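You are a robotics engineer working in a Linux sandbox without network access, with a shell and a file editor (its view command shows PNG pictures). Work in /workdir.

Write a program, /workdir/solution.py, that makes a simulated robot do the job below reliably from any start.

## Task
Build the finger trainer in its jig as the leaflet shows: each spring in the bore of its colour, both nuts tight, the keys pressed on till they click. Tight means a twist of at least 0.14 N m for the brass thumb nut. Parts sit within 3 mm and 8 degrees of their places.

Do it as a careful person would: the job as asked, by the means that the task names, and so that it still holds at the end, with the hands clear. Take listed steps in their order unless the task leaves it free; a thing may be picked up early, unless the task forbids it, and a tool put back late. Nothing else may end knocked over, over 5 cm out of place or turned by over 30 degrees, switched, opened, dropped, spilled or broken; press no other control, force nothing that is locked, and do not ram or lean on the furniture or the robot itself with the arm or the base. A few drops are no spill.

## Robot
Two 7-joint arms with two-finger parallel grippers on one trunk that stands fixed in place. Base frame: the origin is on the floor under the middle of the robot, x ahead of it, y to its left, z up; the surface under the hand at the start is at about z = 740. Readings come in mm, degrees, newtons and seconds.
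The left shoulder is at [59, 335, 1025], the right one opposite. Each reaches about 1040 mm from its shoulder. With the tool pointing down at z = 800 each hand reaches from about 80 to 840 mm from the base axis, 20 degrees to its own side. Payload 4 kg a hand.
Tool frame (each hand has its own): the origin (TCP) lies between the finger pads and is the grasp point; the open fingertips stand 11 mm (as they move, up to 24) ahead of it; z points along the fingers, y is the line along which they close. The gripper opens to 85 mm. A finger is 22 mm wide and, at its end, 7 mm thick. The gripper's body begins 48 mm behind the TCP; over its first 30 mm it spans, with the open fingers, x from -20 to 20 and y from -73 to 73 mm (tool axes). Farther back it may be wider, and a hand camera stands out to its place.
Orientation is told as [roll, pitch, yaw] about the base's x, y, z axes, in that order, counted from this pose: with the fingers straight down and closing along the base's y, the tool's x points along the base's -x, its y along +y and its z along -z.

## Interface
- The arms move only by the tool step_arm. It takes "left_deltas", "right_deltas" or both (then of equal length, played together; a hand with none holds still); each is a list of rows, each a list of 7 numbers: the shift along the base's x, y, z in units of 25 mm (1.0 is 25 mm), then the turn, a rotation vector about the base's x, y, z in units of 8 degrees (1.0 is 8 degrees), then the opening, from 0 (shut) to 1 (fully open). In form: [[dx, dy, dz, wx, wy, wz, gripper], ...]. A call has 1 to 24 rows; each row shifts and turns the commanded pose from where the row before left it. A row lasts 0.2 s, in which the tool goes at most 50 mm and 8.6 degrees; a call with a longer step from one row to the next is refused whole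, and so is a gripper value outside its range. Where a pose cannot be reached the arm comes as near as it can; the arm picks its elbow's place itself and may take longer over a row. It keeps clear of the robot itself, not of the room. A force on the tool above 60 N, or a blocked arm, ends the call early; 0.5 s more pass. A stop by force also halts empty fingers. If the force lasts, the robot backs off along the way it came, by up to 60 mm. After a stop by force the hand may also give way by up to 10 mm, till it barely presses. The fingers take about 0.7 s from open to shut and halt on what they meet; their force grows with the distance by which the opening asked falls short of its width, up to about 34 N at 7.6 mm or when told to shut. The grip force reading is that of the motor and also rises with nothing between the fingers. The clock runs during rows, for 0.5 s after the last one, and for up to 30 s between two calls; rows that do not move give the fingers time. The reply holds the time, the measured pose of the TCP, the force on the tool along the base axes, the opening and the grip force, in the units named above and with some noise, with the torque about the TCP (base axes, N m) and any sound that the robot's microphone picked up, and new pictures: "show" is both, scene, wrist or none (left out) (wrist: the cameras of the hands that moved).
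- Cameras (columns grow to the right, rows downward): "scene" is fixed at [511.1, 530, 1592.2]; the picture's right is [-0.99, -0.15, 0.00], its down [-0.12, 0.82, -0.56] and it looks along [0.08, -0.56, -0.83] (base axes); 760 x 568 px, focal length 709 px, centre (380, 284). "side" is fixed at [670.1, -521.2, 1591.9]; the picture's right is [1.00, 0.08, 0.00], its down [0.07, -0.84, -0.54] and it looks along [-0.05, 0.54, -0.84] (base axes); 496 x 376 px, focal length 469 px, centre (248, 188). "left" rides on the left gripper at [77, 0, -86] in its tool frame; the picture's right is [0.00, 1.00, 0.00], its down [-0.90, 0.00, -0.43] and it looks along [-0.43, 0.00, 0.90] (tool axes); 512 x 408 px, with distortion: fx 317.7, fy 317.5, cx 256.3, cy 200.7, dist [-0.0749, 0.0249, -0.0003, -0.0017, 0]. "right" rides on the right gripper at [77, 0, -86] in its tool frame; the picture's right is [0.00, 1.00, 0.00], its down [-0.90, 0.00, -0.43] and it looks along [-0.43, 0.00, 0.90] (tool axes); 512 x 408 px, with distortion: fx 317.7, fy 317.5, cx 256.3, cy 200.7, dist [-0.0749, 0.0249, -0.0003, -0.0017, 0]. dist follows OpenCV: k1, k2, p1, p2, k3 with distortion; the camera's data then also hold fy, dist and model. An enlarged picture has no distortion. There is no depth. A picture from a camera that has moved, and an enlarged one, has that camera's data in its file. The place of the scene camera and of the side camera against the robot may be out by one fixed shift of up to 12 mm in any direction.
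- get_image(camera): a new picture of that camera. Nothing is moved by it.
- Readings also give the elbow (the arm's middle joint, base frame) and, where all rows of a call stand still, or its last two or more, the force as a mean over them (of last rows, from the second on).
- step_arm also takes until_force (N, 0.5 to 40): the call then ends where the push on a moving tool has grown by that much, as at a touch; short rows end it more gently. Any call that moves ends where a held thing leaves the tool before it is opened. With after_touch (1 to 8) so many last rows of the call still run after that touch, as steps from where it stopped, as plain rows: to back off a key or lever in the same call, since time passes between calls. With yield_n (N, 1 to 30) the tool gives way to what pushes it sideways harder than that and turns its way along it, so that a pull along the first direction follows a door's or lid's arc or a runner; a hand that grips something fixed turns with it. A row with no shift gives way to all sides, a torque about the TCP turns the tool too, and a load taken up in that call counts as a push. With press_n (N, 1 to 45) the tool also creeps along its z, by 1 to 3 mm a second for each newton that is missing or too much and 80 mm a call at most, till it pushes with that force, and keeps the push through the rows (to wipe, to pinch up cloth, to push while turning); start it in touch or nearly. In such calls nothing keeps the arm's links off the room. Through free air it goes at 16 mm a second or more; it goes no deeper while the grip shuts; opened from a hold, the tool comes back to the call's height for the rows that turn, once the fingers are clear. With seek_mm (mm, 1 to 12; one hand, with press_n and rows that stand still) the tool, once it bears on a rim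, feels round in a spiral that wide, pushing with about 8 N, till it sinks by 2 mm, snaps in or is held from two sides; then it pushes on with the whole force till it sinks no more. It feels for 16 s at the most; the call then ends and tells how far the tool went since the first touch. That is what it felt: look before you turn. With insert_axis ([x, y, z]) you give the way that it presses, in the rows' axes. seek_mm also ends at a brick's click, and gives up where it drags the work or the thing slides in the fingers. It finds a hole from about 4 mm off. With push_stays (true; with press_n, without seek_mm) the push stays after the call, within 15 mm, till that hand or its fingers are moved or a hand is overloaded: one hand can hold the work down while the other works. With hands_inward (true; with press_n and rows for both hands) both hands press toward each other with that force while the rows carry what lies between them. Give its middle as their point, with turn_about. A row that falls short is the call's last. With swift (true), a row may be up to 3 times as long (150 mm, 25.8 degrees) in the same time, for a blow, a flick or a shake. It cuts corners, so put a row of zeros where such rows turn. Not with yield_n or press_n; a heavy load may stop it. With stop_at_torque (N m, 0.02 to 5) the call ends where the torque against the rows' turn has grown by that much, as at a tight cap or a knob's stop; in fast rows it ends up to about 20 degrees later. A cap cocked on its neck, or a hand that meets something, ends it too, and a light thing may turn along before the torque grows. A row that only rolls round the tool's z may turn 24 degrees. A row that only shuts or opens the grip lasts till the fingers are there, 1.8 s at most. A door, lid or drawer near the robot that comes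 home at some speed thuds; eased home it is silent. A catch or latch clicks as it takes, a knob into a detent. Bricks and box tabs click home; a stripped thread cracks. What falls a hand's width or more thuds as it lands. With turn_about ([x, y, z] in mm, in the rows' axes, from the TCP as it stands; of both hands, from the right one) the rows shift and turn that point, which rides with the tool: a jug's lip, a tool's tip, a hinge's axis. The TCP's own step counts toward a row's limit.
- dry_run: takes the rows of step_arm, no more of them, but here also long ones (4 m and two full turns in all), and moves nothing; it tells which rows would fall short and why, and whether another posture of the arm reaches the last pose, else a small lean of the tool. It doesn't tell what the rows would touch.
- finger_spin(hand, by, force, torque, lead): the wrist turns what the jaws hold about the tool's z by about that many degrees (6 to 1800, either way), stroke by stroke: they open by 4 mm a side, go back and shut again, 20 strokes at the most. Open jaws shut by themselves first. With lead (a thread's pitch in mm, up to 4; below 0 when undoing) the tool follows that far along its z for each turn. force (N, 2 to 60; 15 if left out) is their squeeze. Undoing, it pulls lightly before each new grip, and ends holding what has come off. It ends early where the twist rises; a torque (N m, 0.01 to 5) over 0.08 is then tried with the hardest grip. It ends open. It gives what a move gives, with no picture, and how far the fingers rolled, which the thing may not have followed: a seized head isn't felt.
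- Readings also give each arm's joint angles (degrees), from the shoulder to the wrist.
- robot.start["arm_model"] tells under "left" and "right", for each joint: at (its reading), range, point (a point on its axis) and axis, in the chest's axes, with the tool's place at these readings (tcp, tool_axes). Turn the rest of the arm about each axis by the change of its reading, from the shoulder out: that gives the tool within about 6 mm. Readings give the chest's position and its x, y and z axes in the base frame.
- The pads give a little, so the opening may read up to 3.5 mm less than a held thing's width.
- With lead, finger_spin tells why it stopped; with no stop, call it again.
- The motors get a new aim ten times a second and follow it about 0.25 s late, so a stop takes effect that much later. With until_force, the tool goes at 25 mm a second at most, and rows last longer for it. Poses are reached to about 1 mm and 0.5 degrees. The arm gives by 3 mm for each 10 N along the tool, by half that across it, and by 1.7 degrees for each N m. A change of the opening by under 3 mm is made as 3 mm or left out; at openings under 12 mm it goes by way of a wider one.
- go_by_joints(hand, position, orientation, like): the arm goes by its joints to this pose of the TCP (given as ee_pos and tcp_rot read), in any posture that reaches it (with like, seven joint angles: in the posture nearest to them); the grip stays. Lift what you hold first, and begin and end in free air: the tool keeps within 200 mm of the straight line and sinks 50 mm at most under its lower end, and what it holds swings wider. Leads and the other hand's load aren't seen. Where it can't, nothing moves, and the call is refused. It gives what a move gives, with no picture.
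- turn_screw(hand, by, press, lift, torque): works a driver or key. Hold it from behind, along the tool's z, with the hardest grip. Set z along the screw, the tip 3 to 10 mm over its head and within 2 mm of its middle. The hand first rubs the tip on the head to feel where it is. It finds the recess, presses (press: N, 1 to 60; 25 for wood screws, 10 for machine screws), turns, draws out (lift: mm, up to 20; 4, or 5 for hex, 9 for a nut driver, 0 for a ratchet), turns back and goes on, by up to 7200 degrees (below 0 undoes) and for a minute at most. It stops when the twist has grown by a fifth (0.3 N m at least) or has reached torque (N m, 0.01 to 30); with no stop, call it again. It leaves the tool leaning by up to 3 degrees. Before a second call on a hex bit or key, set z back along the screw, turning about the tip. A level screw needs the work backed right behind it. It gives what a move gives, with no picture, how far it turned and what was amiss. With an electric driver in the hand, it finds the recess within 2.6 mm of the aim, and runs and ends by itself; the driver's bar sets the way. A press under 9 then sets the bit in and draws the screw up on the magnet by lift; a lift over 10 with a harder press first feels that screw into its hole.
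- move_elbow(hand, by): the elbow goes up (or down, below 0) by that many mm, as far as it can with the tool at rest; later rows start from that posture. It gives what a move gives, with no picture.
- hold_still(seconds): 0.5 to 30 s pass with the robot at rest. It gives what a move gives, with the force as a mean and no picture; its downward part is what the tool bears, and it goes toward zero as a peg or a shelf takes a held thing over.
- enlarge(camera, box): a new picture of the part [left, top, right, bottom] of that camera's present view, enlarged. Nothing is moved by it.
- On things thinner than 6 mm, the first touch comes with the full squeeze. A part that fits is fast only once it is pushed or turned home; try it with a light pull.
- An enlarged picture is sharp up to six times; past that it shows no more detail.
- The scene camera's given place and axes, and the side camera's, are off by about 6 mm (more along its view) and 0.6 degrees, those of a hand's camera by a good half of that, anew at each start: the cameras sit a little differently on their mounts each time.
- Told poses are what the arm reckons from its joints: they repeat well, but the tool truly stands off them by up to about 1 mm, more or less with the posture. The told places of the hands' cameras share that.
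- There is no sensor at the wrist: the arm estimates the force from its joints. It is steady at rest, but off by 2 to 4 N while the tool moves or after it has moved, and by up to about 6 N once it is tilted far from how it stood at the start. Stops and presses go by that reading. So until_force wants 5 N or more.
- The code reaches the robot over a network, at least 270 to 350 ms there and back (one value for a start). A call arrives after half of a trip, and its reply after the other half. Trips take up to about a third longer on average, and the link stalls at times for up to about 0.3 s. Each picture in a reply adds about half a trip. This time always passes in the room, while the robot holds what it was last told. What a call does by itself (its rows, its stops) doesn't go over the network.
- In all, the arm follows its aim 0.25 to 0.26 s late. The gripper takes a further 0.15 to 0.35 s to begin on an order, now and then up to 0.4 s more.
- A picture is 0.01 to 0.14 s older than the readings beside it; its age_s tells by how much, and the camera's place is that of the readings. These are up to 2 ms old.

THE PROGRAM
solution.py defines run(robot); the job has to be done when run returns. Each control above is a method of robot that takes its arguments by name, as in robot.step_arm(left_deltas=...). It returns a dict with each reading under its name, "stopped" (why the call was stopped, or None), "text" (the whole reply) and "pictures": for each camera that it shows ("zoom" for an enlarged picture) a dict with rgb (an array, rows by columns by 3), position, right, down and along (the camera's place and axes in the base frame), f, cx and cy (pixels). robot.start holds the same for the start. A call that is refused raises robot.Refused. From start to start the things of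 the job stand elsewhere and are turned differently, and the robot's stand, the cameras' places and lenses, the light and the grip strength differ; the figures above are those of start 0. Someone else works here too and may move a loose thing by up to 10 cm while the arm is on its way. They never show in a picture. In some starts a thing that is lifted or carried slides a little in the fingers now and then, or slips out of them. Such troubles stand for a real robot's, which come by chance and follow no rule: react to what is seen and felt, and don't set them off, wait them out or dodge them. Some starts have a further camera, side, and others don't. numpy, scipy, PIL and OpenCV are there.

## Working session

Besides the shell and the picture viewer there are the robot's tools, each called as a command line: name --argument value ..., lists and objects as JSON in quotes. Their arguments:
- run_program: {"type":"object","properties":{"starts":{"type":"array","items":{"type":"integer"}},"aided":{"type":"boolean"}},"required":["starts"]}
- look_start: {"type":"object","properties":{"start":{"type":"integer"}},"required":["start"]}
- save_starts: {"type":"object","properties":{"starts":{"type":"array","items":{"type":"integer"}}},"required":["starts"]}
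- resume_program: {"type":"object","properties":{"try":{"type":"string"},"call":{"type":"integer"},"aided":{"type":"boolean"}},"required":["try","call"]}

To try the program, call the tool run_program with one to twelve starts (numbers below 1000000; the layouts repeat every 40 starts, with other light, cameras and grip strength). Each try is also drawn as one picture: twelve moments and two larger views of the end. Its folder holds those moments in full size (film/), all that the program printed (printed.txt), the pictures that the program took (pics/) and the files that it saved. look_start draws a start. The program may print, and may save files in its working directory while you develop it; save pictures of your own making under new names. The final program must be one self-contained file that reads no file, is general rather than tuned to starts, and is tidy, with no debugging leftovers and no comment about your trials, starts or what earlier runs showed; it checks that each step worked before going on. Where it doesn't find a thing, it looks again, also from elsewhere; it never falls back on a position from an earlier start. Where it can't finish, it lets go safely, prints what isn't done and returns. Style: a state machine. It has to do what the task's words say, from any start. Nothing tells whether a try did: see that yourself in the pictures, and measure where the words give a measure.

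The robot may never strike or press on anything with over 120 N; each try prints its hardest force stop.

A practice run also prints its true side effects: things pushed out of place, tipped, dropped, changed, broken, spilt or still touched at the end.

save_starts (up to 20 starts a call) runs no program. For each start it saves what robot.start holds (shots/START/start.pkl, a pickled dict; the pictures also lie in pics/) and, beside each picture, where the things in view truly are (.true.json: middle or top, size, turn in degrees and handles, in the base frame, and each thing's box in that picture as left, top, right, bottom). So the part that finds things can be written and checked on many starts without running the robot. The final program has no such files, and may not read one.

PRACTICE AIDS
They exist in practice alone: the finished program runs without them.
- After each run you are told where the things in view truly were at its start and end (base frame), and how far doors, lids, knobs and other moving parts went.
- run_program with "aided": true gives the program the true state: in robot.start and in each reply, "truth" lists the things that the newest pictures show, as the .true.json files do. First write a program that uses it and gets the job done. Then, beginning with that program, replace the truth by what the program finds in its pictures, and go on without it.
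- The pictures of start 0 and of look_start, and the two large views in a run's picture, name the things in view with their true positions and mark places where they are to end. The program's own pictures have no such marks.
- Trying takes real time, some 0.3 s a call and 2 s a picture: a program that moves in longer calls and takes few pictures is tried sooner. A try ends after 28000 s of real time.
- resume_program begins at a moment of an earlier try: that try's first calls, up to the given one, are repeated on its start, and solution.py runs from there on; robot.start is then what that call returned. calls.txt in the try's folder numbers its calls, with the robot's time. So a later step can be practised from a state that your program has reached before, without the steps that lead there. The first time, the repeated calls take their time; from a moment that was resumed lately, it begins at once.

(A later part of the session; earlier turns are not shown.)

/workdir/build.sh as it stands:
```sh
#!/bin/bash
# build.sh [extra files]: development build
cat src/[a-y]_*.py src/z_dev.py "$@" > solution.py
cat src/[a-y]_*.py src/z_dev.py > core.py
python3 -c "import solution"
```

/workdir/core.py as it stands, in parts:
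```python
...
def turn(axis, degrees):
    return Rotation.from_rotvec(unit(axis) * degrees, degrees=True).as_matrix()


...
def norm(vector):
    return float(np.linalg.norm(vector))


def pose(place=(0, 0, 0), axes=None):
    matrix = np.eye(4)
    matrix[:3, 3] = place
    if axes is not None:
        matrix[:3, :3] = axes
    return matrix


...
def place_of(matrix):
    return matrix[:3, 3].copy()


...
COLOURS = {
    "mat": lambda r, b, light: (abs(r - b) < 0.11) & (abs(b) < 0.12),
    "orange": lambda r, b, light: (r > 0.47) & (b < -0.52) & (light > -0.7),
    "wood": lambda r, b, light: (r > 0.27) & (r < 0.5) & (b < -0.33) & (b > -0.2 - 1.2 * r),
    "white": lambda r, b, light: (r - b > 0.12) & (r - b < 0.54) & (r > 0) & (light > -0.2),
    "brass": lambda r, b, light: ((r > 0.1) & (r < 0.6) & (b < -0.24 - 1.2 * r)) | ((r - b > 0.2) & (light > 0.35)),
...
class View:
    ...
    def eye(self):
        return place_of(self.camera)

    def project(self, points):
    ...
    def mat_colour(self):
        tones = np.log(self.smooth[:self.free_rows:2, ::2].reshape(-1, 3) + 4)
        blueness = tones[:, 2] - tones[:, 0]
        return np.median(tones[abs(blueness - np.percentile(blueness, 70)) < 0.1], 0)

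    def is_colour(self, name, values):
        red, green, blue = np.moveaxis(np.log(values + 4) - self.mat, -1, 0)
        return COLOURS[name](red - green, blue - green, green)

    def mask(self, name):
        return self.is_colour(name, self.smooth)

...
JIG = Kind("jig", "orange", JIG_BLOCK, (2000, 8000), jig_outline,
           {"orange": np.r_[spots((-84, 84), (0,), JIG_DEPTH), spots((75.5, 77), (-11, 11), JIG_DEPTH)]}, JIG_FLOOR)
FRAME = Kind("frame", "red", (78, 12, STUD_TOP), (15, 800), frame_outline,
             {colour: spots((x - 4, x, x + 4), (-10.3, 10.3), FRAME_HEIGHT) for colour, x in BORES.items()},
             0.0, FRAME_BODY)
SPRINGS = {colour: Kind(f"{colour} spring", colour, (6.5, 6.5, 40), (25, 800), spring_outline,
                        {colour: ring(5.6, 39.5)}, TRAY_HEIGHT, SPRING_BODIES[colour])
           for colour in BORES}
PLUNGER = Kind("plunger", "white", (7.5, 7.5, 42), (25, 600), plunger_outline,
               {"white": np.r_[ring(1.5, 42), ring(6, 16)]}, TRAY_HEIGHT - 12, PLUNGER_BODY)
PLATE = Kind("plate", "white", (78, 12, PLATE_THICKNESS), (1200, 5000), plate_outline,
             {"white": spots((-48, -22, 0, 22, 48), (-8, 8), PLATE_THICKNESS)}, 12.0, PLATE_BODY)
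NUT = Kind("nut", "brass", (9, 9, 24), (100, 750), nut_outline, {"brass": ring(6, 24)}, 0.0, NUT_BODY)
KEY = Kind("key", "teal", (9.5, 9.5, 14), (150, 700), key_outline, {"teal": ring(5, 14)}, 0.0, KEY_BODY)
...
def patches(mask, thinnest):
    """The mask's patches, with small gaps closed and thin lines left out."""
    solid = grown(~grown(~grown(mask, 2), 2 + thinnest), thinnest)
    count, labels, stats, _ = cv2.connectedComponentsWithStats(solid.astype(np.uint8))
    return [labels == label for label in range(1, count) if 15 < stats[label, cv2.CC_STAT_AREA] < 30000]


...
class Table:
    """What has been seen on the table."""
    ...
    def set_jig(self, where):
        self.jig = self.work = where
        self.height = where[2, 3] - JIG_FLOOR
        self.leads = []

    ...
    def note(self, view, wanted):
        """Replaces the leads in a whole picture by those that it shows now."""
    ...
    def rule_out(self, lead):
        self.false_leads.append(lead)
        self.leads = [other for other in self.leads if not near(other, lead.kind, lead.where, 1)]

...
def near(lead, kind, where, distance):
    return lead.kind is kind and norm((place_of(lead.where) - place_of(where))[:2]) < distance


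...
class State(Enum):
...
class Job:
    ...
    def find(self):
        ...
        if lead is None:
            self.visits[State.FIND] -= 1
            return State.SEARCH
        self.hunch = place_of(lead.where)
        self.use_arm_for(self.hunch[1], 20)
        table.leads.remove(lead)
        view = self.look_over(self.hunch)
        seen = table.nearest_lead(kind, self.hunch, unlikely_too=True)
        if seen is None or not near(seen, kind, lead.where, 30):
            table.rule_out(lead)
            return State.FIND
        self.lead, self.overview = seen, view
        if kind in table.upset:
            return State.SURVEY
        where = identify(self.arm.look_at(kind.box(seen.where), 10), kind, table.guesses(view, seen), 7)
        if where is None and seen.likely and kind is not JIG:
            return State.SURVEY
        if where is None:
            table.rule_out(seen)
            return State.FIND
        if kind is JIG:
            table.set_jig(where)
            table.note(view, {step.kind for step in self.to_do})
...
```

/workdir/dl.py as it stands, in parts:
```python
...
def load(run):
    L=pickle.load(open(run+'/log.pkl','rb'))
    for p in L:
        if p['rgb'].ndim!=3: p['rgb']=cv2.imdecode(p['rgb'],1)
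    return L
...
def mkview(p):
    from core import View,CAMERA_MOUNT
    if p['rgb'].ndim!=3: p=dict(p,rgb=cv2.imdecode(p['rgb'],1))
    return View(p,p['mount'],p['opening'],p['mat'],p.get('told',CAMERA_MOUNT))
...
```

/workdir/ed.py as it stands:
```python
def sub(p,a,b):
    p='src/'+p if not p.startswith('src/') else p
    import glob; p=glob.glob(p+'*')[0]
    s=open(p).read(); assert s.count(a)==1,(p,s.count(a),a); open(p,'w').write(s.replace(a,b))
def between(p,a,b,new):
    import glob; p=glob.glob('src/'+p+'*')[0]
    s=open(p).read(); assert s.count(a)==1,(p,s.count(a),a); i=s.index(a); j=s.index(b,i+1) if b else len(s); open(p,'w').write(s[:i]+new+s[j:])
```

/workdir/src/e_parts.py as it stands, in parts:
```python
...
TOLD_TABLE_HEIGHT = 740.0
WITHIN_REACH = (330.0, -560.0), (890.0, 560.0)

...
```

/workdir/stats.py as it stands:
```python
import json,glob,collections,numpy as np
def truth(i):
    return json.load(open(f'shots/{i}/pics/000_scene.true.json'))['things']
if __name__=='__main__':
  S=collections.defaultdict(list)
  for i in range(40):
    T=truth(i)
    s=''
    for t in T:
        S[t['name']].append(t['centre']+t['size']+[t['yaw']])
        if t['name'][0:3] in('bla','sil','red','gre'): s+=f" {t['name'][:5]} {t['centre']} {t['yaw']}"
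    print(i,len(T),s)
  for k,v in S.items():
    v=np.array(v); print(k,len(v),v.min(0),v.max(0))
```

View /workdir/view/a.png

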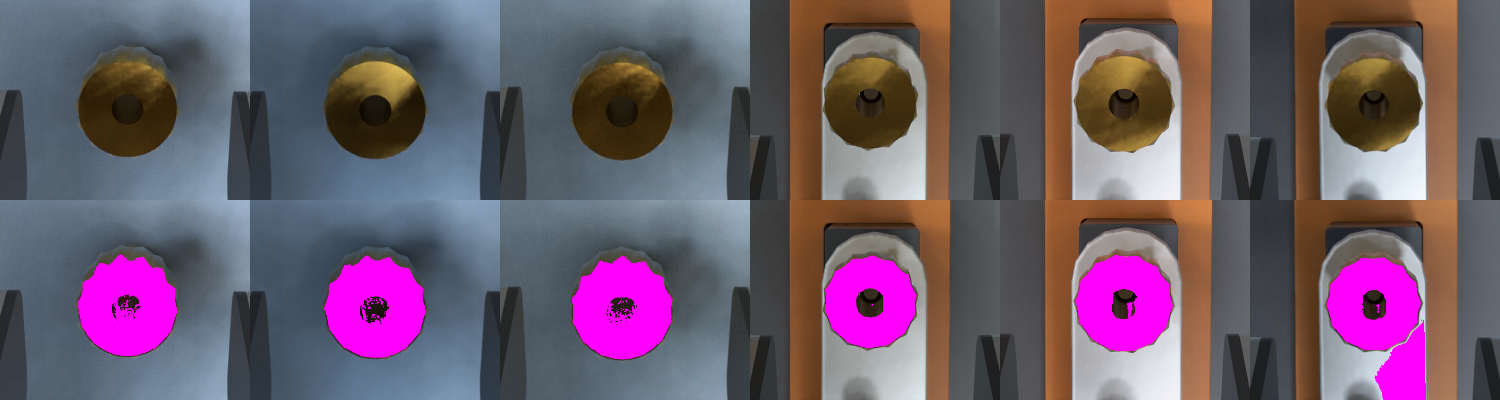

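```bash
cd /workdir; time python3 t5.py | tail -30 | cut -c1-220; python3 - <<'EOF'
import stats,numpy as np
P=np.array([t['centre'] for i in range(40) for t in stats.truth(i) if any(k in t['name'] for k in('spring','plunger','plate','nut','key','frame'))]); print(P.min(0),P.max(0))
EOF
echo "CHAOS=(9,10,11,14,15,16,17); P=0.55; LAST=99; SALT=0" > x_par.py; ./build.sh x_chaos.py x_par.py
```

```text
11  plate[798.0, -125.0] r[-92. -18.   9.]  x0 c0 s696;
12  plate[832.0, -148.0] r[-71. -18.  21.]  x0 c0 s702;
13  plate[812.0, -116.0] r[-86. -18.  12.]  x0 c0 s705;
14  plate[812.0, -139.0] r[-61. -18.  21.]  x0 c0 s706;
15  plate[800.0, -84.0] r[-88. -18.  12.]  x0 c0 s696;
16  plate[792.0, -187.0] r[-79. -18.   9.]  x0 c0 s705;
17  plate[791.0, -119.0] r[-94. -18.   5.]  x0 c0 s708;
18  plate[793.0, -65.0] r[-111.  -28.    0.]  x0 c0 s689;
19  plate[828.0, -158.0] r[-96. -18.  12.]  x0 c0 s700;
20  plate[809.0, -29.0] r[-71. -18.  18.]  x0 c0 s712;
21  plate[810.0, -159.0] r[-91. -18.   9.]  x0 c0 s705;
22  plate[816.0, -48.0] r[-114.  -28.    0.]  x0 c0 s711;
23  plate[795.0, -116.0] r[-87. -18.   9.]  x0 c0 s702;
24  plate[813.0, -132.0] r[-103.  -28.    5.]  x0 c0 s697;
25  plate[803.0, -155.0] r[-82. -18.  12.]  x0 c0 s697;
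26  plate[808.0, -159.0] r[-104.  -18.    5.]  x0 c0 s702;
27  plate[802.0, -171.0] r[-76. -18.  12.]  x0 c0 s707;
28  plate[837.0, -99.0] r[-111.  -28.    5.]  x0 c0 s706;
29  plate[816.0, -85.0] r[-93. -18.  12.]  x0 c0 s705;
30  plate[778.0, -144.0] r[-94. -28.   0.]  x0 c1 s708;
31  plate[800.0, -66.0] r[-110.  -28.    0.]  x0 c0 s700;
32  plate[807.0, -121.0] r[-67. -18.  18.]  x0 c0 s704;
33  plate[831.0, -39.0] r[-93. -18.  18.]  x0 c0 s699;
34  plate[800.0, -173.0] r[-95. -18.   5.]  x0 c0 s709;
35  plate[821.0, -50.0] r[-70. -18.  21.]  x0 c0 s708;
36  plate[800.0, -55.0] r[-106.  -28.    0.]  x0 c0 s711;
37  plate[811.0, -90.0] r[-97. -18.   9.]  x0 c0 s709;
38  plate[807.0, -97.0] r[-91. -18.   9.]  x0 c0 s711;
39  plate[803.0, -132.0] r[-104.  -28.    0.]  x0 c0 s708;
[('frame', 'l', -30, 2), ('frame', 'l', -22, 38), ('key', 'r', -30, 2), ('key', 'r', -18, 158), ('lunger', 'l', -18, 160), ('nut', 'r', -24, 40), ('nut', 'r', -18, 40), ('plate', 'r', -28, 13), ('plate', 'r', -18, 27), (
[ 517. -355.  747.] [872. 388. 776.]
real	0m18.069s
user	0m17.872s
sys	0m0.380s
```

```bash
cd /workdir; python3 - <<'EOF'
import stats,numpy as np
T=[(t['centre'],t['name'],i) for i in range(40) for t in stats.truth(i) if any(k in t['name'] for k in('spring','plunger','plate','nut','key','frame'))]
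print(sorted(T)[-8:])
EOF
python3 t5.py | grep -c NONE; sed -i 's/(890.0, 560.0)/(920.0, 560.0)/' src/e_parts.py; ./build.sh x_chaos.py x_par.py
```

```text
[([843.0, 103.0, 775.0], 'black trainer frame', 28), ([847.0, 68.0, 775.0], 'black trainer frame', 7), ([848.0, 148.0, 775.0], 'black trainer frame', 10), ([849.0, -107.0, 755.0], 'silver guide plate', 2), ([850.0, 73.0, 775.0], 'black trainer frame', 24), ([857.0, 64.0, 775.0], 'black trainer frame', 3), ([861.0, -123.0, 755.0], 'silver guide plate', 1), ([872.0, 79.0, 775.0], 'black trainer frame', 26)]
0
```

run_program --starts '[9,10,13,19,20,23]' --aided true

```text
start 9: the program ran to its end; ended at 520 s after 311 calls; force stops 0; side effects: none; picture: runs/024_start9/film.png
truly, at the start (base frame, mm): black trainer frame middle [783.0, 171.0, 775.0], turned -105.0 degrees; silver guide plate middle [819.0, -23.0, 755.0], turned -105.0 degrees; yellow spring middle [596.0, 140.0, 776.0], turned -127.0 degrees; white plunger middle [614.0, 252.0, 765.0], turned -127.0 degrees; red spring middle [657.0, 220.0, 776.0], turned -127.0 degrees; white plunger middle [584.0, 212.0, 765.0], turned -127.0 degrees; green spring middle [566.0, 100.0, 776.0], turned -127.0 degrees; white plunger middle [553.0, 172.0, 765.0], turned -127.0 degrees; blue spring middle [627.0, 180.0, 776.0], turned -127.0 degrees; white plunger middle [523.0, 132.0, 765.0], turned -127.0 degrees; teal finger key middle [561.0, -168.0, 747.0], turned -54.0 degrees; teal finger key middle [649.0, -201.0, 747.0], turned -118.0 degrees; teal finger key middle [757.0, -181.0, 747.0], turned -113.0 degrees; teal finger key middle [615.0, -115.0, 747.0], turned -58.0 degrees; brass thumb nut middle [641.0, -313.0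, 752.0], turned -55.0 degrees; brass thumb nut middle [687.0, -340.0, 752.0], turned -75.0 degrees
truly, at the end (base frame, mm): black trainer frame middle [701.0, -1.0, 785.0], turned -90.0 degrees; silver guide plate middle [701.0, 0.0, 806.0], turned -90.0 degrees; yellow spring middle [701.0, 33.0, 778.0], turned -128.0 degrees; white plunger middle [701.0, 33.0, 807.0], turned -133.0 degrees; red spring middle [701.0, 11.0, 778.0], turned -133.0 degrees; white plunger middle [701.0, 11.0, 807.0], turned -128.0 degrees; green spring middle [701.0, -11.0, 778.0], turned -128.0 degrees; white plunger middle [701.0, -11.0, 807.0], turned -128.0 degrees; white plunger middle [701.0, -33.0, 807.0], turned -127.0 degrees; teal finger key middle [561.0, -168.0, 747.0], turned -54.0 degrees; teal finger key middle [649.0, -201.0, 747.0], turned -118.0 degrees; teal finger key middle [757.0, -181.0, 747.0], turned -113.0 degrees; teal finger key middle [615.0, -115.0, 747.0], turned -58.0 degrees; brass thumb nut middle [791.0, -291.0, 752.0], turned -122.0 degrees; brass thumb nut middle [701.0, 65.0, 826.0], turned -68.0 degrees; spring rack middle [590.0, 176.0, 754.0], turned -127.0 degrees
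Stopped: no nut is to be seen that can be taken. Not done: put on the nut at the round end; tighten the nut at the square end; tighten the nut at the round end; press on the key over the yellow spring; press on the key over the red spring; press on the key over the green spring; press on the key over the blue spring
0:FIND>FIND@22 [drop10] 10:AIM>LOST@235 10:FIND>FIND@240 11:FIND>FIND@280 11:FIND>FIND@287 11:FIND>FIND@294 | sim 520s real 486s calls 311

start 10: the program ran to its end; ended at 1263 s after 542 calls; force stops 0; side effects: none; picture: runs/024_start10/film.png
truly, at the start (base frame, mm): black trainer frame middle [848.0, 148.0, 775.0], turned -89.0 degrees; silver guide plate middle [835.0, -63.0, 755.0], turned -100.0 degrees; yellow spring middle [593.0, 242.0, 776.0], turned -91.0 degrees; white plunger middle [542.0, 343.0, 765.0], turned -91.0 degrees; red spring middle [596.0, 342.0, 776.0], turned -91.0 degrees; white plunger middle [540.0, 293.0, 765.0], turned -91.0 degrees; green spring middle [592.0, 192.0, 776.0], turned -91.0 degrees; white plunger middle [539.0, 243.0, 765.0], turned -91.0 degrees; blue spring middle [594.0, 292.0, 776.0], turned -91.0 degrees; white plunger middle [538.0, 193.0, 765.0], turned -91.0 degrees; teal finger key middle [559.0, -130.0, 747.0], turned -129.0 degrees; teal finger key middle [671.0, -224.0, 747.0], turned -104.0 degrees; teal finger key middle [731.0, -136.0, 747.0], turned -119.0 degrees; teal finger key middle [770.0, -198.0, 747.0], turned -96.0 degrees; brass thumb nut middle [594.0, -267.0, 752.0], turned -76.0 degrees; brass thumb nut middle [613.0, -310.0, 752.0], turned -61.0 degrees
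truly, at the end (base frame, mm): black trainer frame middle [700.0, 0.0, 785.0], turned -90.0 degrees; silver guide plate middle [701.0, 0.0, 806.0], turned -90.0 degrees; yellow spring middle [700.0, 33.0, 778.0], turned -92.0 degrees; white plunger middle [701.0, 33.0, 807.0], turned -92.0 degrees; red spring middle [701.0, 11.0, 778.0], turned -92.0 degrees; white plunger middle [701.0, 11.0, 807.0], turned -92.0 degrees; green spring middle [700.0, -11.0, 778.0], turned -92.0 degrees; white plunger middle [700.0, -11.0, 807.0], turned -91.0 degrees; blue spring middle [700.0, -34.0, 778.0], turned -94.0 degrees; white plunger middle [700.0, -33.0, 807.0], turned -90.0 degrees; teal finger key middle [701.0, 11.0, 827.0], turned 32.0 degrees; teal finger key middle [700.0, -11.0, 828.0], turned -103.0 degrees; teal finger key middle [701.0, 33.0, 827.0], turned -120.0 degrees; teal finger key middle [935.0, -155.0, 749.0], turned 45.0 degrees; brass thumb nut middle [700.0, 66.0, 821.0], turned -85.0 degrees; brass thumb nut middle [701.0, -66.0, 821.0], turned -86.0 degrees
Stopped: no key is to be seen that can be taken. Not done: press on the key over the blue spring
5:FIND>FIND@116 [drop9] 9:AIM>LOST@204 [drop10] 10:AIM>LOST@245 [drop15] 15:AIM>LOST@372 15:(90>90) 15:(90>0) [drop16] 16:AIM>LOST@470 | sim 1263s real 1614s calls 542

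start 13: the program ran to its end; ended at 1401 s after 685 calls; force stops 0; side effects: none; picture: runs/024_start13/film.png
truly, at the start (base frame, mm): black trainer frame middle [812.0, 63.0, 775.0], turned -96.0 degrees; silver guide plate middle [812.0, -116.0, 755.0], turned -86.0 degrees; yellow spring middle [618.0, 116.0, 776.0], turned -92.0 degrees; white plunger middle [568.0, 218.0, 765.0], turned -92.0 degrees; red spring middle [622.0, 216.0, 776.0], turned -92.0 degrees; white plunger middle [566.0, 168.0, 765.0], turned -92.0 degrees; green spring middle [616.0, 66.0, 776.0], turned -92.0 degrees; white plunger middle [564.0, 119.0, 765.0], turned -92.0 degrees; blue spring middle [620.0, 166.0, 776.0], turned -92.0 degrees; white plunger middle [562.0, 69.0, 765.0], turned -92.0 degrees; teal finger key middle [592.0, -71.0, 747.0], turned -63.0 degrees; teal finger key middle [622.0, -163.0, 747.0], turned -74.0 degrees; teal finger key middle [712.0, -169.0, 747.0], turned -105.0 degrees; teal finger key middle [697.0, -221.0, 747.0], turned -92.0 degrees; brass thumb nut middle [626.0, -322.0, 752.0], turned -101.0 degrees; brass thumb nut middle [611.0, -228.0, 752.0], turned -67.0 degrees
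truly, at the end (base frame, mm): black trainer frame middle [700.0, 0.0, 785.0], turned -90.0 degrees; silver guide plate middle [700.0, 1.0, 806.0], turned -90.0 degrees; yellow spring middle [699.0, 33.0, 778.0], turned -94.0 degrees; white plunger middle [699.0, 34.0, 807.0], turned -94.0 degrees; red spring middle [699.0, 11.0, 778.0], turned -93.0 degrees; white plunger middle [699.0, 12.0, 807.0], turned -93.0 degrees; green spring middle [699.0, -11.0, 778.0], turned -93.0 degrees; white plunger middle [699.0, -10.0, 807.0], turned -93.0 degrees; blue spring middle [700.0, -33.0, 778.0], turned -93.0 degrees; white plunger middle [700.0, -32.0, 807.0], turned -90.0 degrees; teal finger key middle [699.0, 34.0, 827.0], turned -31.0 degrees; teal finger key middle [699.0, -10.0, 827.0], turned -79.0 degrees; teal finger key middle [699.0, 12.0, 827.0], turned -96.0 degrees; teal finger key middle [700.0, -32.0, 827.0], turned 158.0 degrees; brass thumb nut middle [700.0, -66.0, 821.0], turned 49.0 degrees; brass thumb nut middle [700.0, 66.0, 821.0], turned 95.0 degrees
The finger trainer is built.
8:FIND>FIND@170 [drop10] 10:AIM>LOST@224 10:(90>90) 10:(90>0) [drop11] 11:AIM>LOST@313 11:(180>90) 11:(90>0) [drop14] 14:AIM>LOST@435 14:(92>90) 14:(90>0) [drop15] 15:AIM>LOST@526 [drop17] 17:AIM>LOST@608 17:(85>90) 17:(85>0) | sim 1401s real 1684s calls 685

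start 19: the program ran to its end; ended at 1186 s after 534 calls; force stops 0; side effects: none; picture: runs/024_start19/film.png
truly, at the start (base frame, mm): black trainer frame middle [812.0, 76.0, 775.0], turned -97.0 degrees; silver guide plate middle [828.0, -158.0, 755.0], turned -96.0 degrees; yellow spring middle [632.0, 275.0, 776.0], turned -67.0 degrees; white plunger middle [543.0, 346.0, 765.0], turned -67.0 degrees; red spring middle [593.0, 367.0, 776.0], turned -67.0 degrees; white plunger middle [563.0, 299.0, 765.0], turned -67.0 degrees; green spring middle [652.0, 229.0, 776.0], turned -67.0 degrees; white plunger middle [583.0, 253.0, 765.0], turned -67.0 degrees; blue spring middle [613.0, 321.0, 776.0], turned -67.0 degrees; white plunger middle [602.0, 207.0, 765.0], turned -67.0 degrees; teal finger key middle [574.0, -88.0, 747.0], turned -64.0 degrees; teal finger key middle [631.0, -278.0, 747.0], turned -63.0 degrees; teal finger key middle [706.0, -174.0, 747.0], turned -127.0 degrees; teal finger key middle [614.0, -126.0, 747.0], turned -65.0 degrees; brass thumb nut middle [788.0, -313.0, 752.0], turned -68.0 degrees; brass thumb nut middle [706.0, -308.0, 752.0], turned -67.0 degrees
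truly, at the end (base frame, mm): black trainer frame middle [700.0, 0.0, 785.0], turned -90.0 degrees; silver guide plate middle [700.0, 0.0, 806.0], turned -90.0 degrees; yellow spring middle [700.0, 33.0, 778.0], turned -67.0 degrees; red spring middle [700.0, 11.0, 778.0], turned -67.0 degrees; green spring middle [700.0, -11.0, 778.0], turned -67.0 degrees; white plunger middle [700.0, -11.0, 807.0], turned -67.0 degrees; blue spring middle [700.0, -33.0, 778.0], turned -71.0 degrees; white plunger middle [700.0, -33.0, 807.0], turned -69.0 degrees; teal finger key middle [700.0, -33.0, 827.0], turned 54.0 degrees; teal finger key middle [700.0, -11.0, 827.0], turned -57.0 degrees; teal finger key middle [700.0, 11.0, 827.0], turned -122.0 degrees; teal finger key middle [699.0, 33.0, 827.0], turned -64.0 degrees; brass thumb nut middle [700.0, -66.0, 821.0], turned -57.0 degrees; brass thumb nut middle [700.0, 66.0, 821.0], turned -86.0 degrees; spring rack middle [598.0, 287.0, 754.0], turned -67.0 degrees; plate rest middle [828.0, -158.0, 746.0], turned -96.0 degrees
The finger trainer is built.
[drop15] 15:AIM>LOST@327 17:(90>0) [drop17] 17:AIM>LOST@433 17:(180>180) 17:(180>90) 17:(90>0) | sim 1185s real 1503s calls 534

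start 20: the program ran to its end; ended at 1560 s after 734 calls; force stops 0; side effects: none; picture: runs/024_start20/film.png
truly, at the start (base frame, mm): black trainer frame middle [763.0, 144.0, 775.0], turned -98.0 degrees; silver guide plate middle [809.0, -29.0, 755.0], turned -71.0 degrees; yellow spring middle [636.0, 257.0, 776.0], turned -66.0 degrees; white plunger middle [546.0, 326.0, 765.0], turned -66.0 degrees; red spring middle [595.0, 348.0, 776.0], turned -66.0 degrees; white plunger middle [566.0, 281.0, 765.0], turned -66.0 degrees; green spring middle [656.0, 211.0, 776.0], turned -66.0 degrees; white plunger middle [587.0, 235.0, 765.0], turned -66.0 degrees; blue spring middle [616.0, 303.0, 776.0], turned -66.0 degrees; white plunger middle [607.0, 189.0, 765.0], turned -66.0 degrees; teal finger key middle [604.0, -202.0, 747.0], turned -65.0 degrees; teal finger key middle [592.0, -133.0, 747.0], turned -113.0 degrees; teal finger key middle [711.0, -136.0, 747.0], turned -91.0 degrees; teal finger key middle [787.0, -184.0, 747.0], turned -117.0 degrees; brass thumb nut middle [639.0, -287.0, 752.0], turned -106.0 degrees; brass thumb nut middle [599.0, -256.0, 752.0], turned -119.0 degrees
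truly, at the end (base frame, mm): black trainer frame middle [700.0, 0.0, 785.0], turned -90.0 degrees; silver guide plate middle [700.0, 0.0, 806.0], turned -89.0 degrees; yellow spring middle [700.0, 33.0, 778.0], turned -65.0 degrees; green spring middle [701.0, -12.0, 778.0], turned -64.0 degrees; white plunger middle [701.0, -11.0, 807.0], turned -63.0 degrees; blue spring middle [701.0, -33.0, 778.0], turned -65.0 degrees; white plunger middle [701.0, -33.0, 807.0], turned -59.0 degrees; teal finger key middle [701.0, -11.0, 827.0], turned -58.0 degrees; teal finger key middle [700.0, 33.0, 827.0], turned -115.0 degrees; teal finger key middle [701.0, -33.0, 827.0], turned 151.0 degrees; teal finger key middle [700.0, 11.0, 827.0], turned -125.0 degrees; brass thumb nut middle [701.0, -66.0, 821.0], turned -126.0 degrees; brass thumb nut middle [700.0, 66.0, 821.0], turned -173.0 degrees; spring rack middle [601.0, 269.0, 754.0], turned -66.0 degrees
The finger trainer is built.
5:FIND>FIND@110 [drop9] 9:AIM>LOST@195 9:(14>0) [drop14] 14:AIM>LOST@337 [drop15] 15:AIM>LOST@389 [drop16] 16:AIM>LOST@440 16:(90>90) 16:PICK>FIND@483 16:FIND>FIND@485 16:(90>90) 16:(90>0) 17:(180>180) 17:(180>90) 17:(90>0) [drop17] 17:AIM>LOST@651 17:(90>90) 17:(85>0) | sim 1560s real 1864s calls 734

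start 23: the program ran to its end; ended at 1371 s after 648 calls; force stops 0; side effects: none; picture: runs/024_start23/film.png
truly, at the start (base frame, mm): black trainer frame middle [804.0, 155.0, 775.0], turned -80.0 degrees; silver guide plate middle [795.0, -116.0, 755.0], turned -87.0 degrees; yellow spring middle [697.0, 256.0, 776.0], turned -55.0 degrees; white plunger middle [595.0, 307.0, 765.0], turned -55.0 degrees; red spring middle [639.0, 338.0, 776.0], turned -55.0 degrees; white plunger middle [624.0, 266.0, 765.0], turned -55.0 degrees; green spring middle [725.0, 215.0, 776.0], turned -55.0 degrees; white plunger middle [652.0, 225.0, 765.0], turned -55.0 degrees; blue spring middle [668.0, 297.0, 776.0], turned -55.0 degrees; white plunger middle [681.0, 184.0, 765.0], turned -55.0 degrees; teal finger key middle [595.0, -143.0, 747.0], turned -111.0 degrees; teal finger key middle [547.0, -133.0, 747.0], turned -58.0 degrees; teal finger key middle [662.0, -203.0, 747.0], turned -57.0 degrees; teal finger key middle [717.0, -193.0, 747.0], turned -63.0 degrees; brass thumb nut middle [596.0, -290.0, 752.0], turned -61.0 degrees; brass thumb nut middle [731.0, -332.0, 752.0], turned -107.0 degrees
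truly, at the end (base frame, mm): black trainer frame middle [700.0, 0.0, 785.0], turned -90.0 degrees; silver guide plate middle [700.0, -1.0, 806.0], turned -90.0 degrees; green spring middle [700.0, -12.0, 778.0], turned -53.0 degrees; white plunger middle [700.0, -12.0, 807.0], turned -53.0 degrees; blue spring middle [700.0, -33.0, 778.0], turned -47.0 degrees; white plunger middle [700.0, -33.0, 807.0], turned -51.0 degrees; teal finger key middle [700.0, -12.0, 827.0], turned -117.0 degrees; teal finger key middle [700.0, 11.0, 827.0], turned -7.0 degrees; teal finger key middle [700.0, -33.0, 827.0], turned 33.0 degrees; teal finger key middle [700.0, 33.0, 827.0], turned -61.0 degrees; brass thumb nut middle [700.0, 66.0, 821.0], turned -84.0 degrees; brass thumb nut middle [700.0, -66.0, 821.0], turned -130.0 degrees; spring rack middle [660.0, 261.0, 754.0], turned -55.0 degrees; plate rest middle [807.0, -118.0, 746.0], turned -95.0 degrees
The finger trainer is built.
7:FIND>FIND@151 [drop9] 9:AIM>LOST@201 9:(9>0) [drop14] 14:AIM>LOST@335 [drop15] 15:AIM>LOST@385 15:(90>90) 15:(90>0) [drop16] 16:AIM>LOST@480 16:(90>90) 16:(90>0) 17:(180>90) 17:(90>0) | sim 1371s real 1682s calls 648
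```

```bash
cd /workdir; grep -c "leant\|blocked" runs/024*/trace.txt; sed -n '/CHAOS 10/,$p' runs/024_start9/trace.txt | grep -v "^  #" | cut -c1-200 | head -70; python3 - <<'EOF'
import dl
L=dl.load('runs/024_start9'); print([(i,p['tag'],np.round(p['position']).tolist()) for i,p in enumerate(L) if 'dist' in p and i>85] if (np:=__import__('numpy')) else 0)
EOF
```

```text
runs/024_start10/trace.txt:0
runs/024_start13/trace.txt:0
runs/024_start19/trace.txt:0
runs/024_start20/trace.txt:0
runs/024_start23/trace.txt:0
runs/024_start9/trace.txt:0
CHAOS 10 1 16
    TRUTH [([791.0, -291.0, 752.0], -122.0, 180), ([687.0, -340.0, 752.0], -75.0, 0)]
LOST [put on the nut at the square end] call 235 t=393
    TRUTH [([791.0, -291.0, 752.0], -122.0, 180), ([687.0, -340.0, 752.0], -75.0, 0)]
FIND [put on the nut at the square end] call 238 t=396
FIND [put on the nut at the square end] call 240 t=398
SURVEY [put on the nut at the square end] call 242 t=401
    fit68 pic85 any_pose lead [ 688.26 -338.69  741.19] [([688.3, -340.1, 753.1], 0), ([688.3, -340.1, 753.1], 0), ([688.3, -340.1, 753.1], 0)]
    plan [ 688.3  -340.11  741.07] yaw -96.1 lean [-0.  0.] tilt 0 rest None w 18.2 32 crowd 0.0 right [-96.12 -24.     0.  ] flip 0 stretch 631 cpu 1.9
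    TRUTH [([791.0, -291.0, 752.0], -122.0, 180), ([687.0, -340.0, 752.0], -75.0, 0)]
PICK [put on the nut at the square end] call 249 t=407
    fit69 pic88 nut_outline [ 688.16 -340.29  740.96] yaw -96.1 lean [-0.  0.] q0.87 marks 1.00
    TRUTH [([791.0, -291.0, 752.0], -122.0, 180), ([687.0, -340.0, 784.0], -74.0, 0)]
AIM [put on the nut at the square end] call 254 t=419
    fit70 pic89 nut_outline [701.52  48.28 870.57] yaw -89.9 lean [-0.1 -2.1] q0.87
    hold change [ 0.01 -0.    0.21] [-0.01  1.94 -0.  ]
    fit71 pic90 stud_outline [701.77  65.64 750.11] yaw -90.0 lean [-0. -0.] q0.75
    TRUTH [([791.0, -291.0, 752.0], -122.0, 180), ([701.0, 48.0, 881.0], -68.0, 0)]
INSERT [put on the nut at the square end] call 257 t=423
    held at [ 0.34  0.11 64.89]
    TRUTH [([791.0, -291.0, 752.0], -122.0, 180), ([701.0, 65.0, 826.0], -68.0, 0)]
RELEASE [put on the nut at the square end] call 260 t=429
CHECK [put on the nut at the square end] call 262 t=433
    fit72 pic91 nut_top_outline [701.5   65.36 814.4 ] yaw -90.0 lean [-0. -0.] q0.89 marks 1.00
    TRUTH [([791.0, -291.0, 752.0], -122.0, 180), ([701.0, 65.0, 826.0], -68.0, 0)]
NEXT_STEP [put on the nut at the square end] call 263 t=433
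FIND [put on the nut at the round end] call 263 t=433
SEARCH [put on the nut at the round end] call 263 t=433
FIND [put on the nut at the round end] call 265 t=437
SEARCH [put on the nut at the round end] call 265 t=437
FIND [put on the nut at the round end] call 267 t=440
SEARCH [put on the nut at the round end] call 267 t=440
FIND [put on the nut at the round end] call 269 t=444
SEARCH [put on the nut at the round end] call 269 t=444
FIND [put on the nut at the round end] call 272 t=450
SEARCH [put on the nut at the round end] call 272 t=450
FIND [put on the nut at the round end] call 274 t=454
SEARCH [put on the nut at the round end] call 274 t=454
FIND [put on the nut at the round end] call 276 t=457
SEARCH [put on the nut at the round end] call 276 t=457
FIND [put on the nut at the round end] call 278 t=460
FIND [put on the nut at the round end] call 280 t=462
SEARCH [put on the nut at the round end] call 280 t=462
FIND [put on the nut at the round end] call 282 t=466
SEARCH [put on the nut at the round end] call 282 t=466
FIND [put on the nut at the round end] call 285 t=471
FIND [put on the nut at the round end] call 287 t=474
SEARCH [put on the nut at the round end] call 287 t=474
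FIND [put on the nut at the round end] call 289 t=476
SEARCH [put on the nut at the round end] call 289 t=476
FIND [put on the nut at the round end] call 291 t=480
FIND [put on the nut at the round end] call 294 t=486
SEARCH [put on the nut at the round end] call 294 t=486
FIND [put on the nut at the round end] call 296 t=489
SEARCH [put on the nut at the round end] call 296 t=489
FIND [put on the nut at the round end] call 298 t=492
SEARCH [put on the nut at the round end] call 298 t=492
FIND [put on the nut at the round end] call 300 t=497
SEARCH [put on the nut at the round end] call 300 t=497
FIND [put on the nut at the round end] call 303 t=504
SEARCH [put on the nut at the round end] call 303 t=504
FIND [put on the nut at the round end] call 305 t=507
SEARCH [put on the nut at the round end] call 305 t=507
FIND [put on the nut at the round end] call 307 t=510
SEARCH [put on the nut at the round end] call 307 t=510
FIND [put on the nut at the round end] call 310 t=517
SEARCH [put on the nut at the round end] call 310 t=517
GIVE_UP [put on the nut at the round end] call 310 t=517
FINISH [put on the nut at the round end] call 310 t=517
[(86, 'survey nut', [585.0, -336.0, 992.0]), (92, 'search nut', [687.0, -238.0, 1072.0]), (93, 'search nut', [687.0, -67.0, 1072.0]), (94, 'search nut', [687.0, -408.0, 1072.0]), (95, 'search nut', [686.0, 71.0, 1070.0]), (96, 'search nut', [686.0, 411.0, 1070.0]), (97, 'search nut', [686.0, 241.0, 1070.0]), (98, 'search nut', [607.0, 68.0, 1040.0]), (99, 'find nut', [695.0, 64.0, 1029.0]), (100, 'search nut', [607.0, 407.0, 1040.0]), (101, 'search nut', [607.0, -234.0, 1042.0]), (102, 'find nut', [736.0, -313.0, 1032.0]), (103, 'search nut', [607.0, -404.0, 1042.0]), (104, 'search nut', [607.0, -64.0, 1042.0]), (105, 'find nut', [695.0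, 79.0, 1030.0]), (106, 'search nut', [607.0, 237.0, 1040.0]), (107, 'search nut', [737.0, 62.0, 1000.0]), (108, 'search nut', [724.0, 398.0, 1000.0]), (109, 'search nut', [737.0, -230.0, 1002.0]), (110, 'search nut', [736.0, -60.0, 1002.0]), (111, 'search nut', [724.0, -396.0, 1002.0]), (112, 'search nut', [738.0, 233.0, 1000.0])]
```

```bash
cd /workdir; cat > t31.py <<'EOF'
import dl,cv2,sys,numpy as np
from core import *
L=dl.load('runs/'+sys.argv[1]); P=np.array(eval(sys.argv[2]),float); kind=eval(sys.argv[3]); ims=[]
for i in eval(sys.argv[4]):
    if 'dist' not in L[i]: continue
    v=dl.mkview(L[i]); v.mat=v.mat_colour(); tb=Table(); tb.set_jig(pose([700,0,750],turn(Z,-90))); tb.upset.add(kind); tb.note(v,{kind})
    px=v.project(P)
    if 0<px[0]<512 and 0<px[1]<v.free_rows:
        print(i,L[i]['tag'],v.eye.round(),px.round(),v.free_rows,[(place_of(l.where).round().tolist(),bool(l.likely)) for l in tb.leads])
        Q=patches(v.mask(kind.colour),1+(kind.colour=='white')); m=v.rgb[:,:,::-1].copy(); m[v.mask(kind.colour)]=(255,0,255)
        for p in Q: m[p]=(0,255,0)
        x0,y0=(np.clip(px-25,0,[462,358])).astype(int)
        ims.append(np.vstack([cv2.resize(a[y0:y0+50,x0:x0+50],None,fx=4,fy=4,interpolation=cv2.INTER_NEAREST) for a in (v.rgb[:,:,::-1],m)]))
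        cv2.putText(ims[-1],str(i),(3,16),0,0.5,(0,0,255),1)
cv2.imwrite('view/a.png',np.hstack(ims[:8]))
EOF
python3 t31.py 024_start9 "[791,-291,752]" NUT "range(76,113)"
```

```text
77 find nut [ 640. -345. 1031.] [432. 100.] 222 [([641.0, -311.0, 740.0], True)]
80 lost nut [ 642. -346. 1031.] [429.  98.] 221 [([792.0, -292.0, 740.0], True)]
81 find nut [ 738. -318. 1031.] [319. 129.] 221 [([686.0, -341.0, 740.0], True)]
82 find nut [ 687. -375. 1032.] [380.  62.] 221 [([793.0, -292.0, 740.0], True), ([688.0, -339.0, 740.0], True)]
84 survey nut [ 689. -247.  995.] [393. 104.] 221 [([793.0, -292.0, 740.0], True), ([688.0, -344.0, 740.0], True)]
86 survey nut [ 588. -338.  992.] [366. 109.] 221 [([792.0, -292.0, 740.0], True), ([693.0, -341.0, 740.0], True)]
92 search nut [ 689. -240. 1071.] [357. 211.] 221 []
94 search nut [ 689. -410. 1071.] [362.  38.] 221 [([792.0, -292.0, 740.0], True)]
101 search nut [ 610. -236. 1041.] [450. 220.] 221 [([789.0, -288.0, 740.0], True)]
102 find nut [ 738. -315. 1031.] [319. 133.] 221 []
103 search nut [ 609. -406. 1041.] [462.  33.] 221 [([791.0, -292.0, 740.0], True)]
111 search nut [ 726. -398. 1001.] [344.  18.] 221 [([793.0, -291.0, 740.0], True)]
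```

View /workdir/view/a.png

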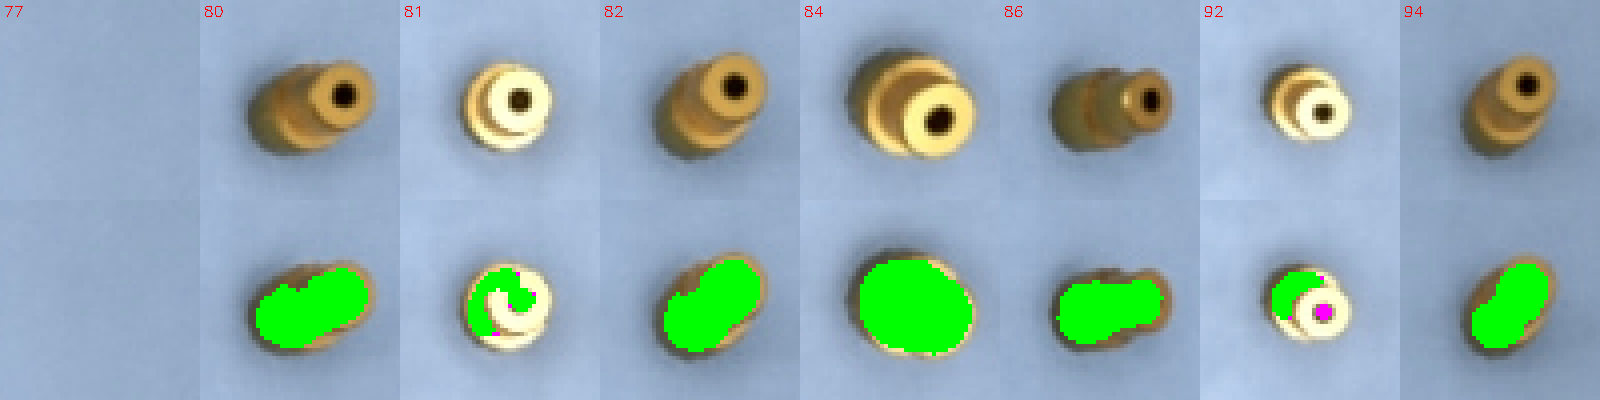

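```bash
cd /workdir; cat > p7.py <<'EOF'
from ed import *
sub('b_','''        return COLOURS[name](red - green, blue - green, green)
''','''        burnt_out = values[..., 1] > 243
        return COLOURS[name](red - green, blue - green, green + burnt_out)
''')
sub('g_','''        if seen is None or not near(seen, kind, lead.where, 30):
            table.rule_out(lead)
            return State.FIND
        self.lead, self.overview = seen, view
''','''        if seen is None or not near(seen, kind, lead.where, 30):
            if self.search_round == 0 or not lead.likely or kind is JIG:
                table.rule_out(lead)
                return State.FIND
            seen = lead
        self.lead, self.overview = seen, view
''')
sub('e_','(920.0, 560.0)','(1000.0, 560.0)')
EOF
python3 p7.py; ./build.sh; python3 t31.py 024_start9 "[791,-291,752]" NUT "range(76,113)"; cat > t32.py <<'EOF'
"""leads against truth in all whole pictures of runs (normal mode)"""
import dl,sys,glob,pickle,collections
from core import *
K=[FRAME,PLATE,PLUNGER,NUT,KEY,*SPRINGS.values()]
miss=collections.Counter(); tot=collections.Counter(); fp=collections.defaultdict(list)
for pat in sys.argv[1:]:
  for run in sorted(glob.glob('runs/'+pat+'*')):
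    L=pickle.load(open(run+'/log.pkl','rb'))
    for i,p in enumerate(L):
        if 'dist' not in p or not p.get('truth') or p['tag'].split()[0] not in('find','search'): continue
        v=dl.mkview(p); v.mat=v.mat_colour(); tb=Table(); tb.set_jig(pose([700.5,0,750.5],turn(Z,-90))); tb.note(v,K)
        for kind in K:
            T=[t for t in p['truth'] if kind.name in t['name'] and 'rest' not in t['name']]
            for t in T:
                c=np.array(t['centre'],float); px=v.project(c); m=30+kind.size[0]*1.2*kind.long
                if t['tilt']>3 or (abs(c[0]-700)<45 and abs(c[1])<120) or not(m<px[0]<512-m and m<px[1]<v.free_rows-m): continue
                tot[kind.name]+=1
                if not any(l.kind is kind and l.likely and norm(place_of(l.where)[:2]-c[:2])<25 for l in tb.leads): miss[kind.name]+=1; print('MISS',run[5:],i,kind.name,c,px.round(),flush=True)
            for l in tb.leads:
                if l.kind is kind and l.likely and not any(norm(place_of(l.where)[:2]-t['centre'][:2])<30+kind.size[0]*kind.long for t in T): fp[kind.name].append((run[5:],i,place_of(l.where)[:2].round().tolist()))
print(tot,miss)
for k,v in fp.items(): print('FALSE',k,len(v),v[::max(1,len(v)//14)])
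EOF
time python3 t32.py 024 023 022 | cut -c1-900
```

```text
77 find nut [ 640. -345. 1031.] [432. 100.] 222 [([641.0, -311.0, 740.0], True), ([691.0, -340.0, 740.0], True)]
80 lost nut [ 642. -346. 1031.] [429.  98.] 221 [([792.0, -292.0, 740.0], True), ([691.0, -340.0, 740.0], True)]
81 find nut [ 738. -318. 1031.] [319. 129.] 221 [([791.0, -291.0, 740.0], True), ([686.0, -341.0, 740.0], True)]
82 find nut [ 687. -375. 1032.] [380.  62.] 221 [([793.0, -292.0, 740.0], True), ([688.0, -339.0, 740.0], True)]
84 survey nut [ 689. -247.  995.] [393. 104.] 221 [([793.0, -292.0, 740.0], True), ([688.0, -344.0, 740.0], True)]
86 survey nut [ 588. -338.  992.] [366. 109.] 221 [([792.0, -292.0, 740.0], True), ([693.0, -341.0, 740.0], True)]
92 search nut [ 689. -240. 1071.] [357. 211.] 221 [([792.0, -291.0, 740.0], True)]
94 search nut [ 689. -410. 1071.] [362.  38.] 221 [([792.0, -292.0, 740.0], True)]
101 search nut [ 610. -236. 1041.] [450. 220.] 221 [([789.0, -288.0, 740.0], True)]
102 find nut [ 738. -315. 1031.] [319. 133.] 221 []
103 search nut [ 609. -406. 1041.] [462.  33.] 221 [([791.0, -292.0, 740.0], True)]
111 search nut [ 726. -398. 1001.] [344.  18.] 221 [([793.0, -291.0, 740.0], True)]
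MISS 023_start9 207 key [ 559. -166.  747.] [127.  85.]
MISS 023_start9 215 key [ 559. -166.  747.] [201.  82.]
Counter({'plunger': 446, 'key': 290, 'yellow spring': 83, 'nut': 76, 'red spring': 56, 'green spring': 50, 'blue spring': 34}) Counter({'key': 2})
FALSE plate 76 [('024_start10', 7, [917.0, 38.0]), ('024_start10', 139, [332.0, 150.0]), ('024_start13', 217, [954.0, -143.0]), ('024_start20', 22, [871.0, 211.0]), ('024_start23', 88, [931.0, -142.0]), ('023_start10', 7, [917.0, 38.0]), ('023_start10', 195, [927.0, -11.0]), ('023_start19', 6, [931.0, 24.0]), ('023_start20', 90, [890.0, 292.0]), ('023_start9', 129, [955.0, -190.0]), ('022_start1', 107, [942.0, 85.0]), ('022_start2', 62, [951.0, -46.0]), ('022_start2', 197, [950.0, -46.0]), ('022_start4', 6, [942.0, 91.0]), ('022_start6', 114, [881.0, 96.0]), ('022_start7', 204, [951.0, 75.0])]
FALSE nut 133 [('024_start10', 9, [584.0, 244.0]), ('024_start13', 21, [618.0, 118.0]), ('024_start20', 16, [636.0, 246.0]), ('024_start23', 34, [697.0, 251.0]), ('023_start10', 16, [593.0, 233.0]), ('023_start13', 9, [604.0, 118.0]), ('023_start19', 39, [633.0, 270.0]), ('023_start23', 9, [698.0, 259.0]), ('023_start9', 29, [601.0, 140.0]), ('022_start1', 68, [710.0, 222.0]), ('022_start2', 36, [625.0, 147.0]), ('022_start3', 45, [674.0, 279.0]), ('022_start4', 49, [760.0, 270.0]), ('022_start4', 127, [758.0, 276.0]), ('022_start6', 82, [677.0, 205.0])]
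FALSE plunger 124 [('024_start10', 10, [868.0, 64.0]), ('024_start13', 7, [827.0, -11.0]), ('024_start13', 93, [626.0, -322.0]), ('024_start20', 151, [345.0, -226.0]), ('024_start9', 81, [795.0, -294.0]), ('023_start10', 84, [894.0, 180.0]), ('023_start13', 51, [347.0, 176.0]), ('023_start13', 212, [798.0, -105.0]), ('023_start19', 81, [943.0, -214.0]), ('023_start20', 92, [776.0, 120.0]), ('023_start9', 137, [634.0, -307.0]), ('022_start2', 7, [932.0, 96.0]), ('022_start3', 73, [962.0, 105.0]), ('022_start3', 228, [791.0, 17.0]), ('022_start4', 93, [916.0, 264.0]), ('022_start6', 162, [815.0, -54.0])]
FALSE yellow spring 110 [('024_start10', 80, [595.0, -267.0]), ('024_start13', 72, [609.0, -227.0]), ('024_start13', 121, [489.0, -58.0]), ('024_start19', 81, [789.0, -313.0]), ('024_start23', 89, [730.0, -332.0]), ('024_start9', 82, [789.0, -294.0]), ('024_start9', 111, [790.0, -295.0]), ('023_start10', 183, [614.0, -310.0]), ('023_start13', 92, [519.0, -180.0]), ('023_start19', 18, [788.0, -314.0]), ('023_start20', 77, [639.0, -287.0]), ('023_start23', 89, [730.0, -332.0]), ('023_start9', 111, [641.0, -313.0]), ('023_start9', 129, [751.0, -246.0]), ('022_start2', 169, [574.0, -187.0]), ('022_start3', 99, [593.0, -313.0])]
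FALSE frame 1 [('023_start10', 91, [966.0, 94.0])]
real	1m32.077s
user	1m26.652s
sys	0m6.906s
```

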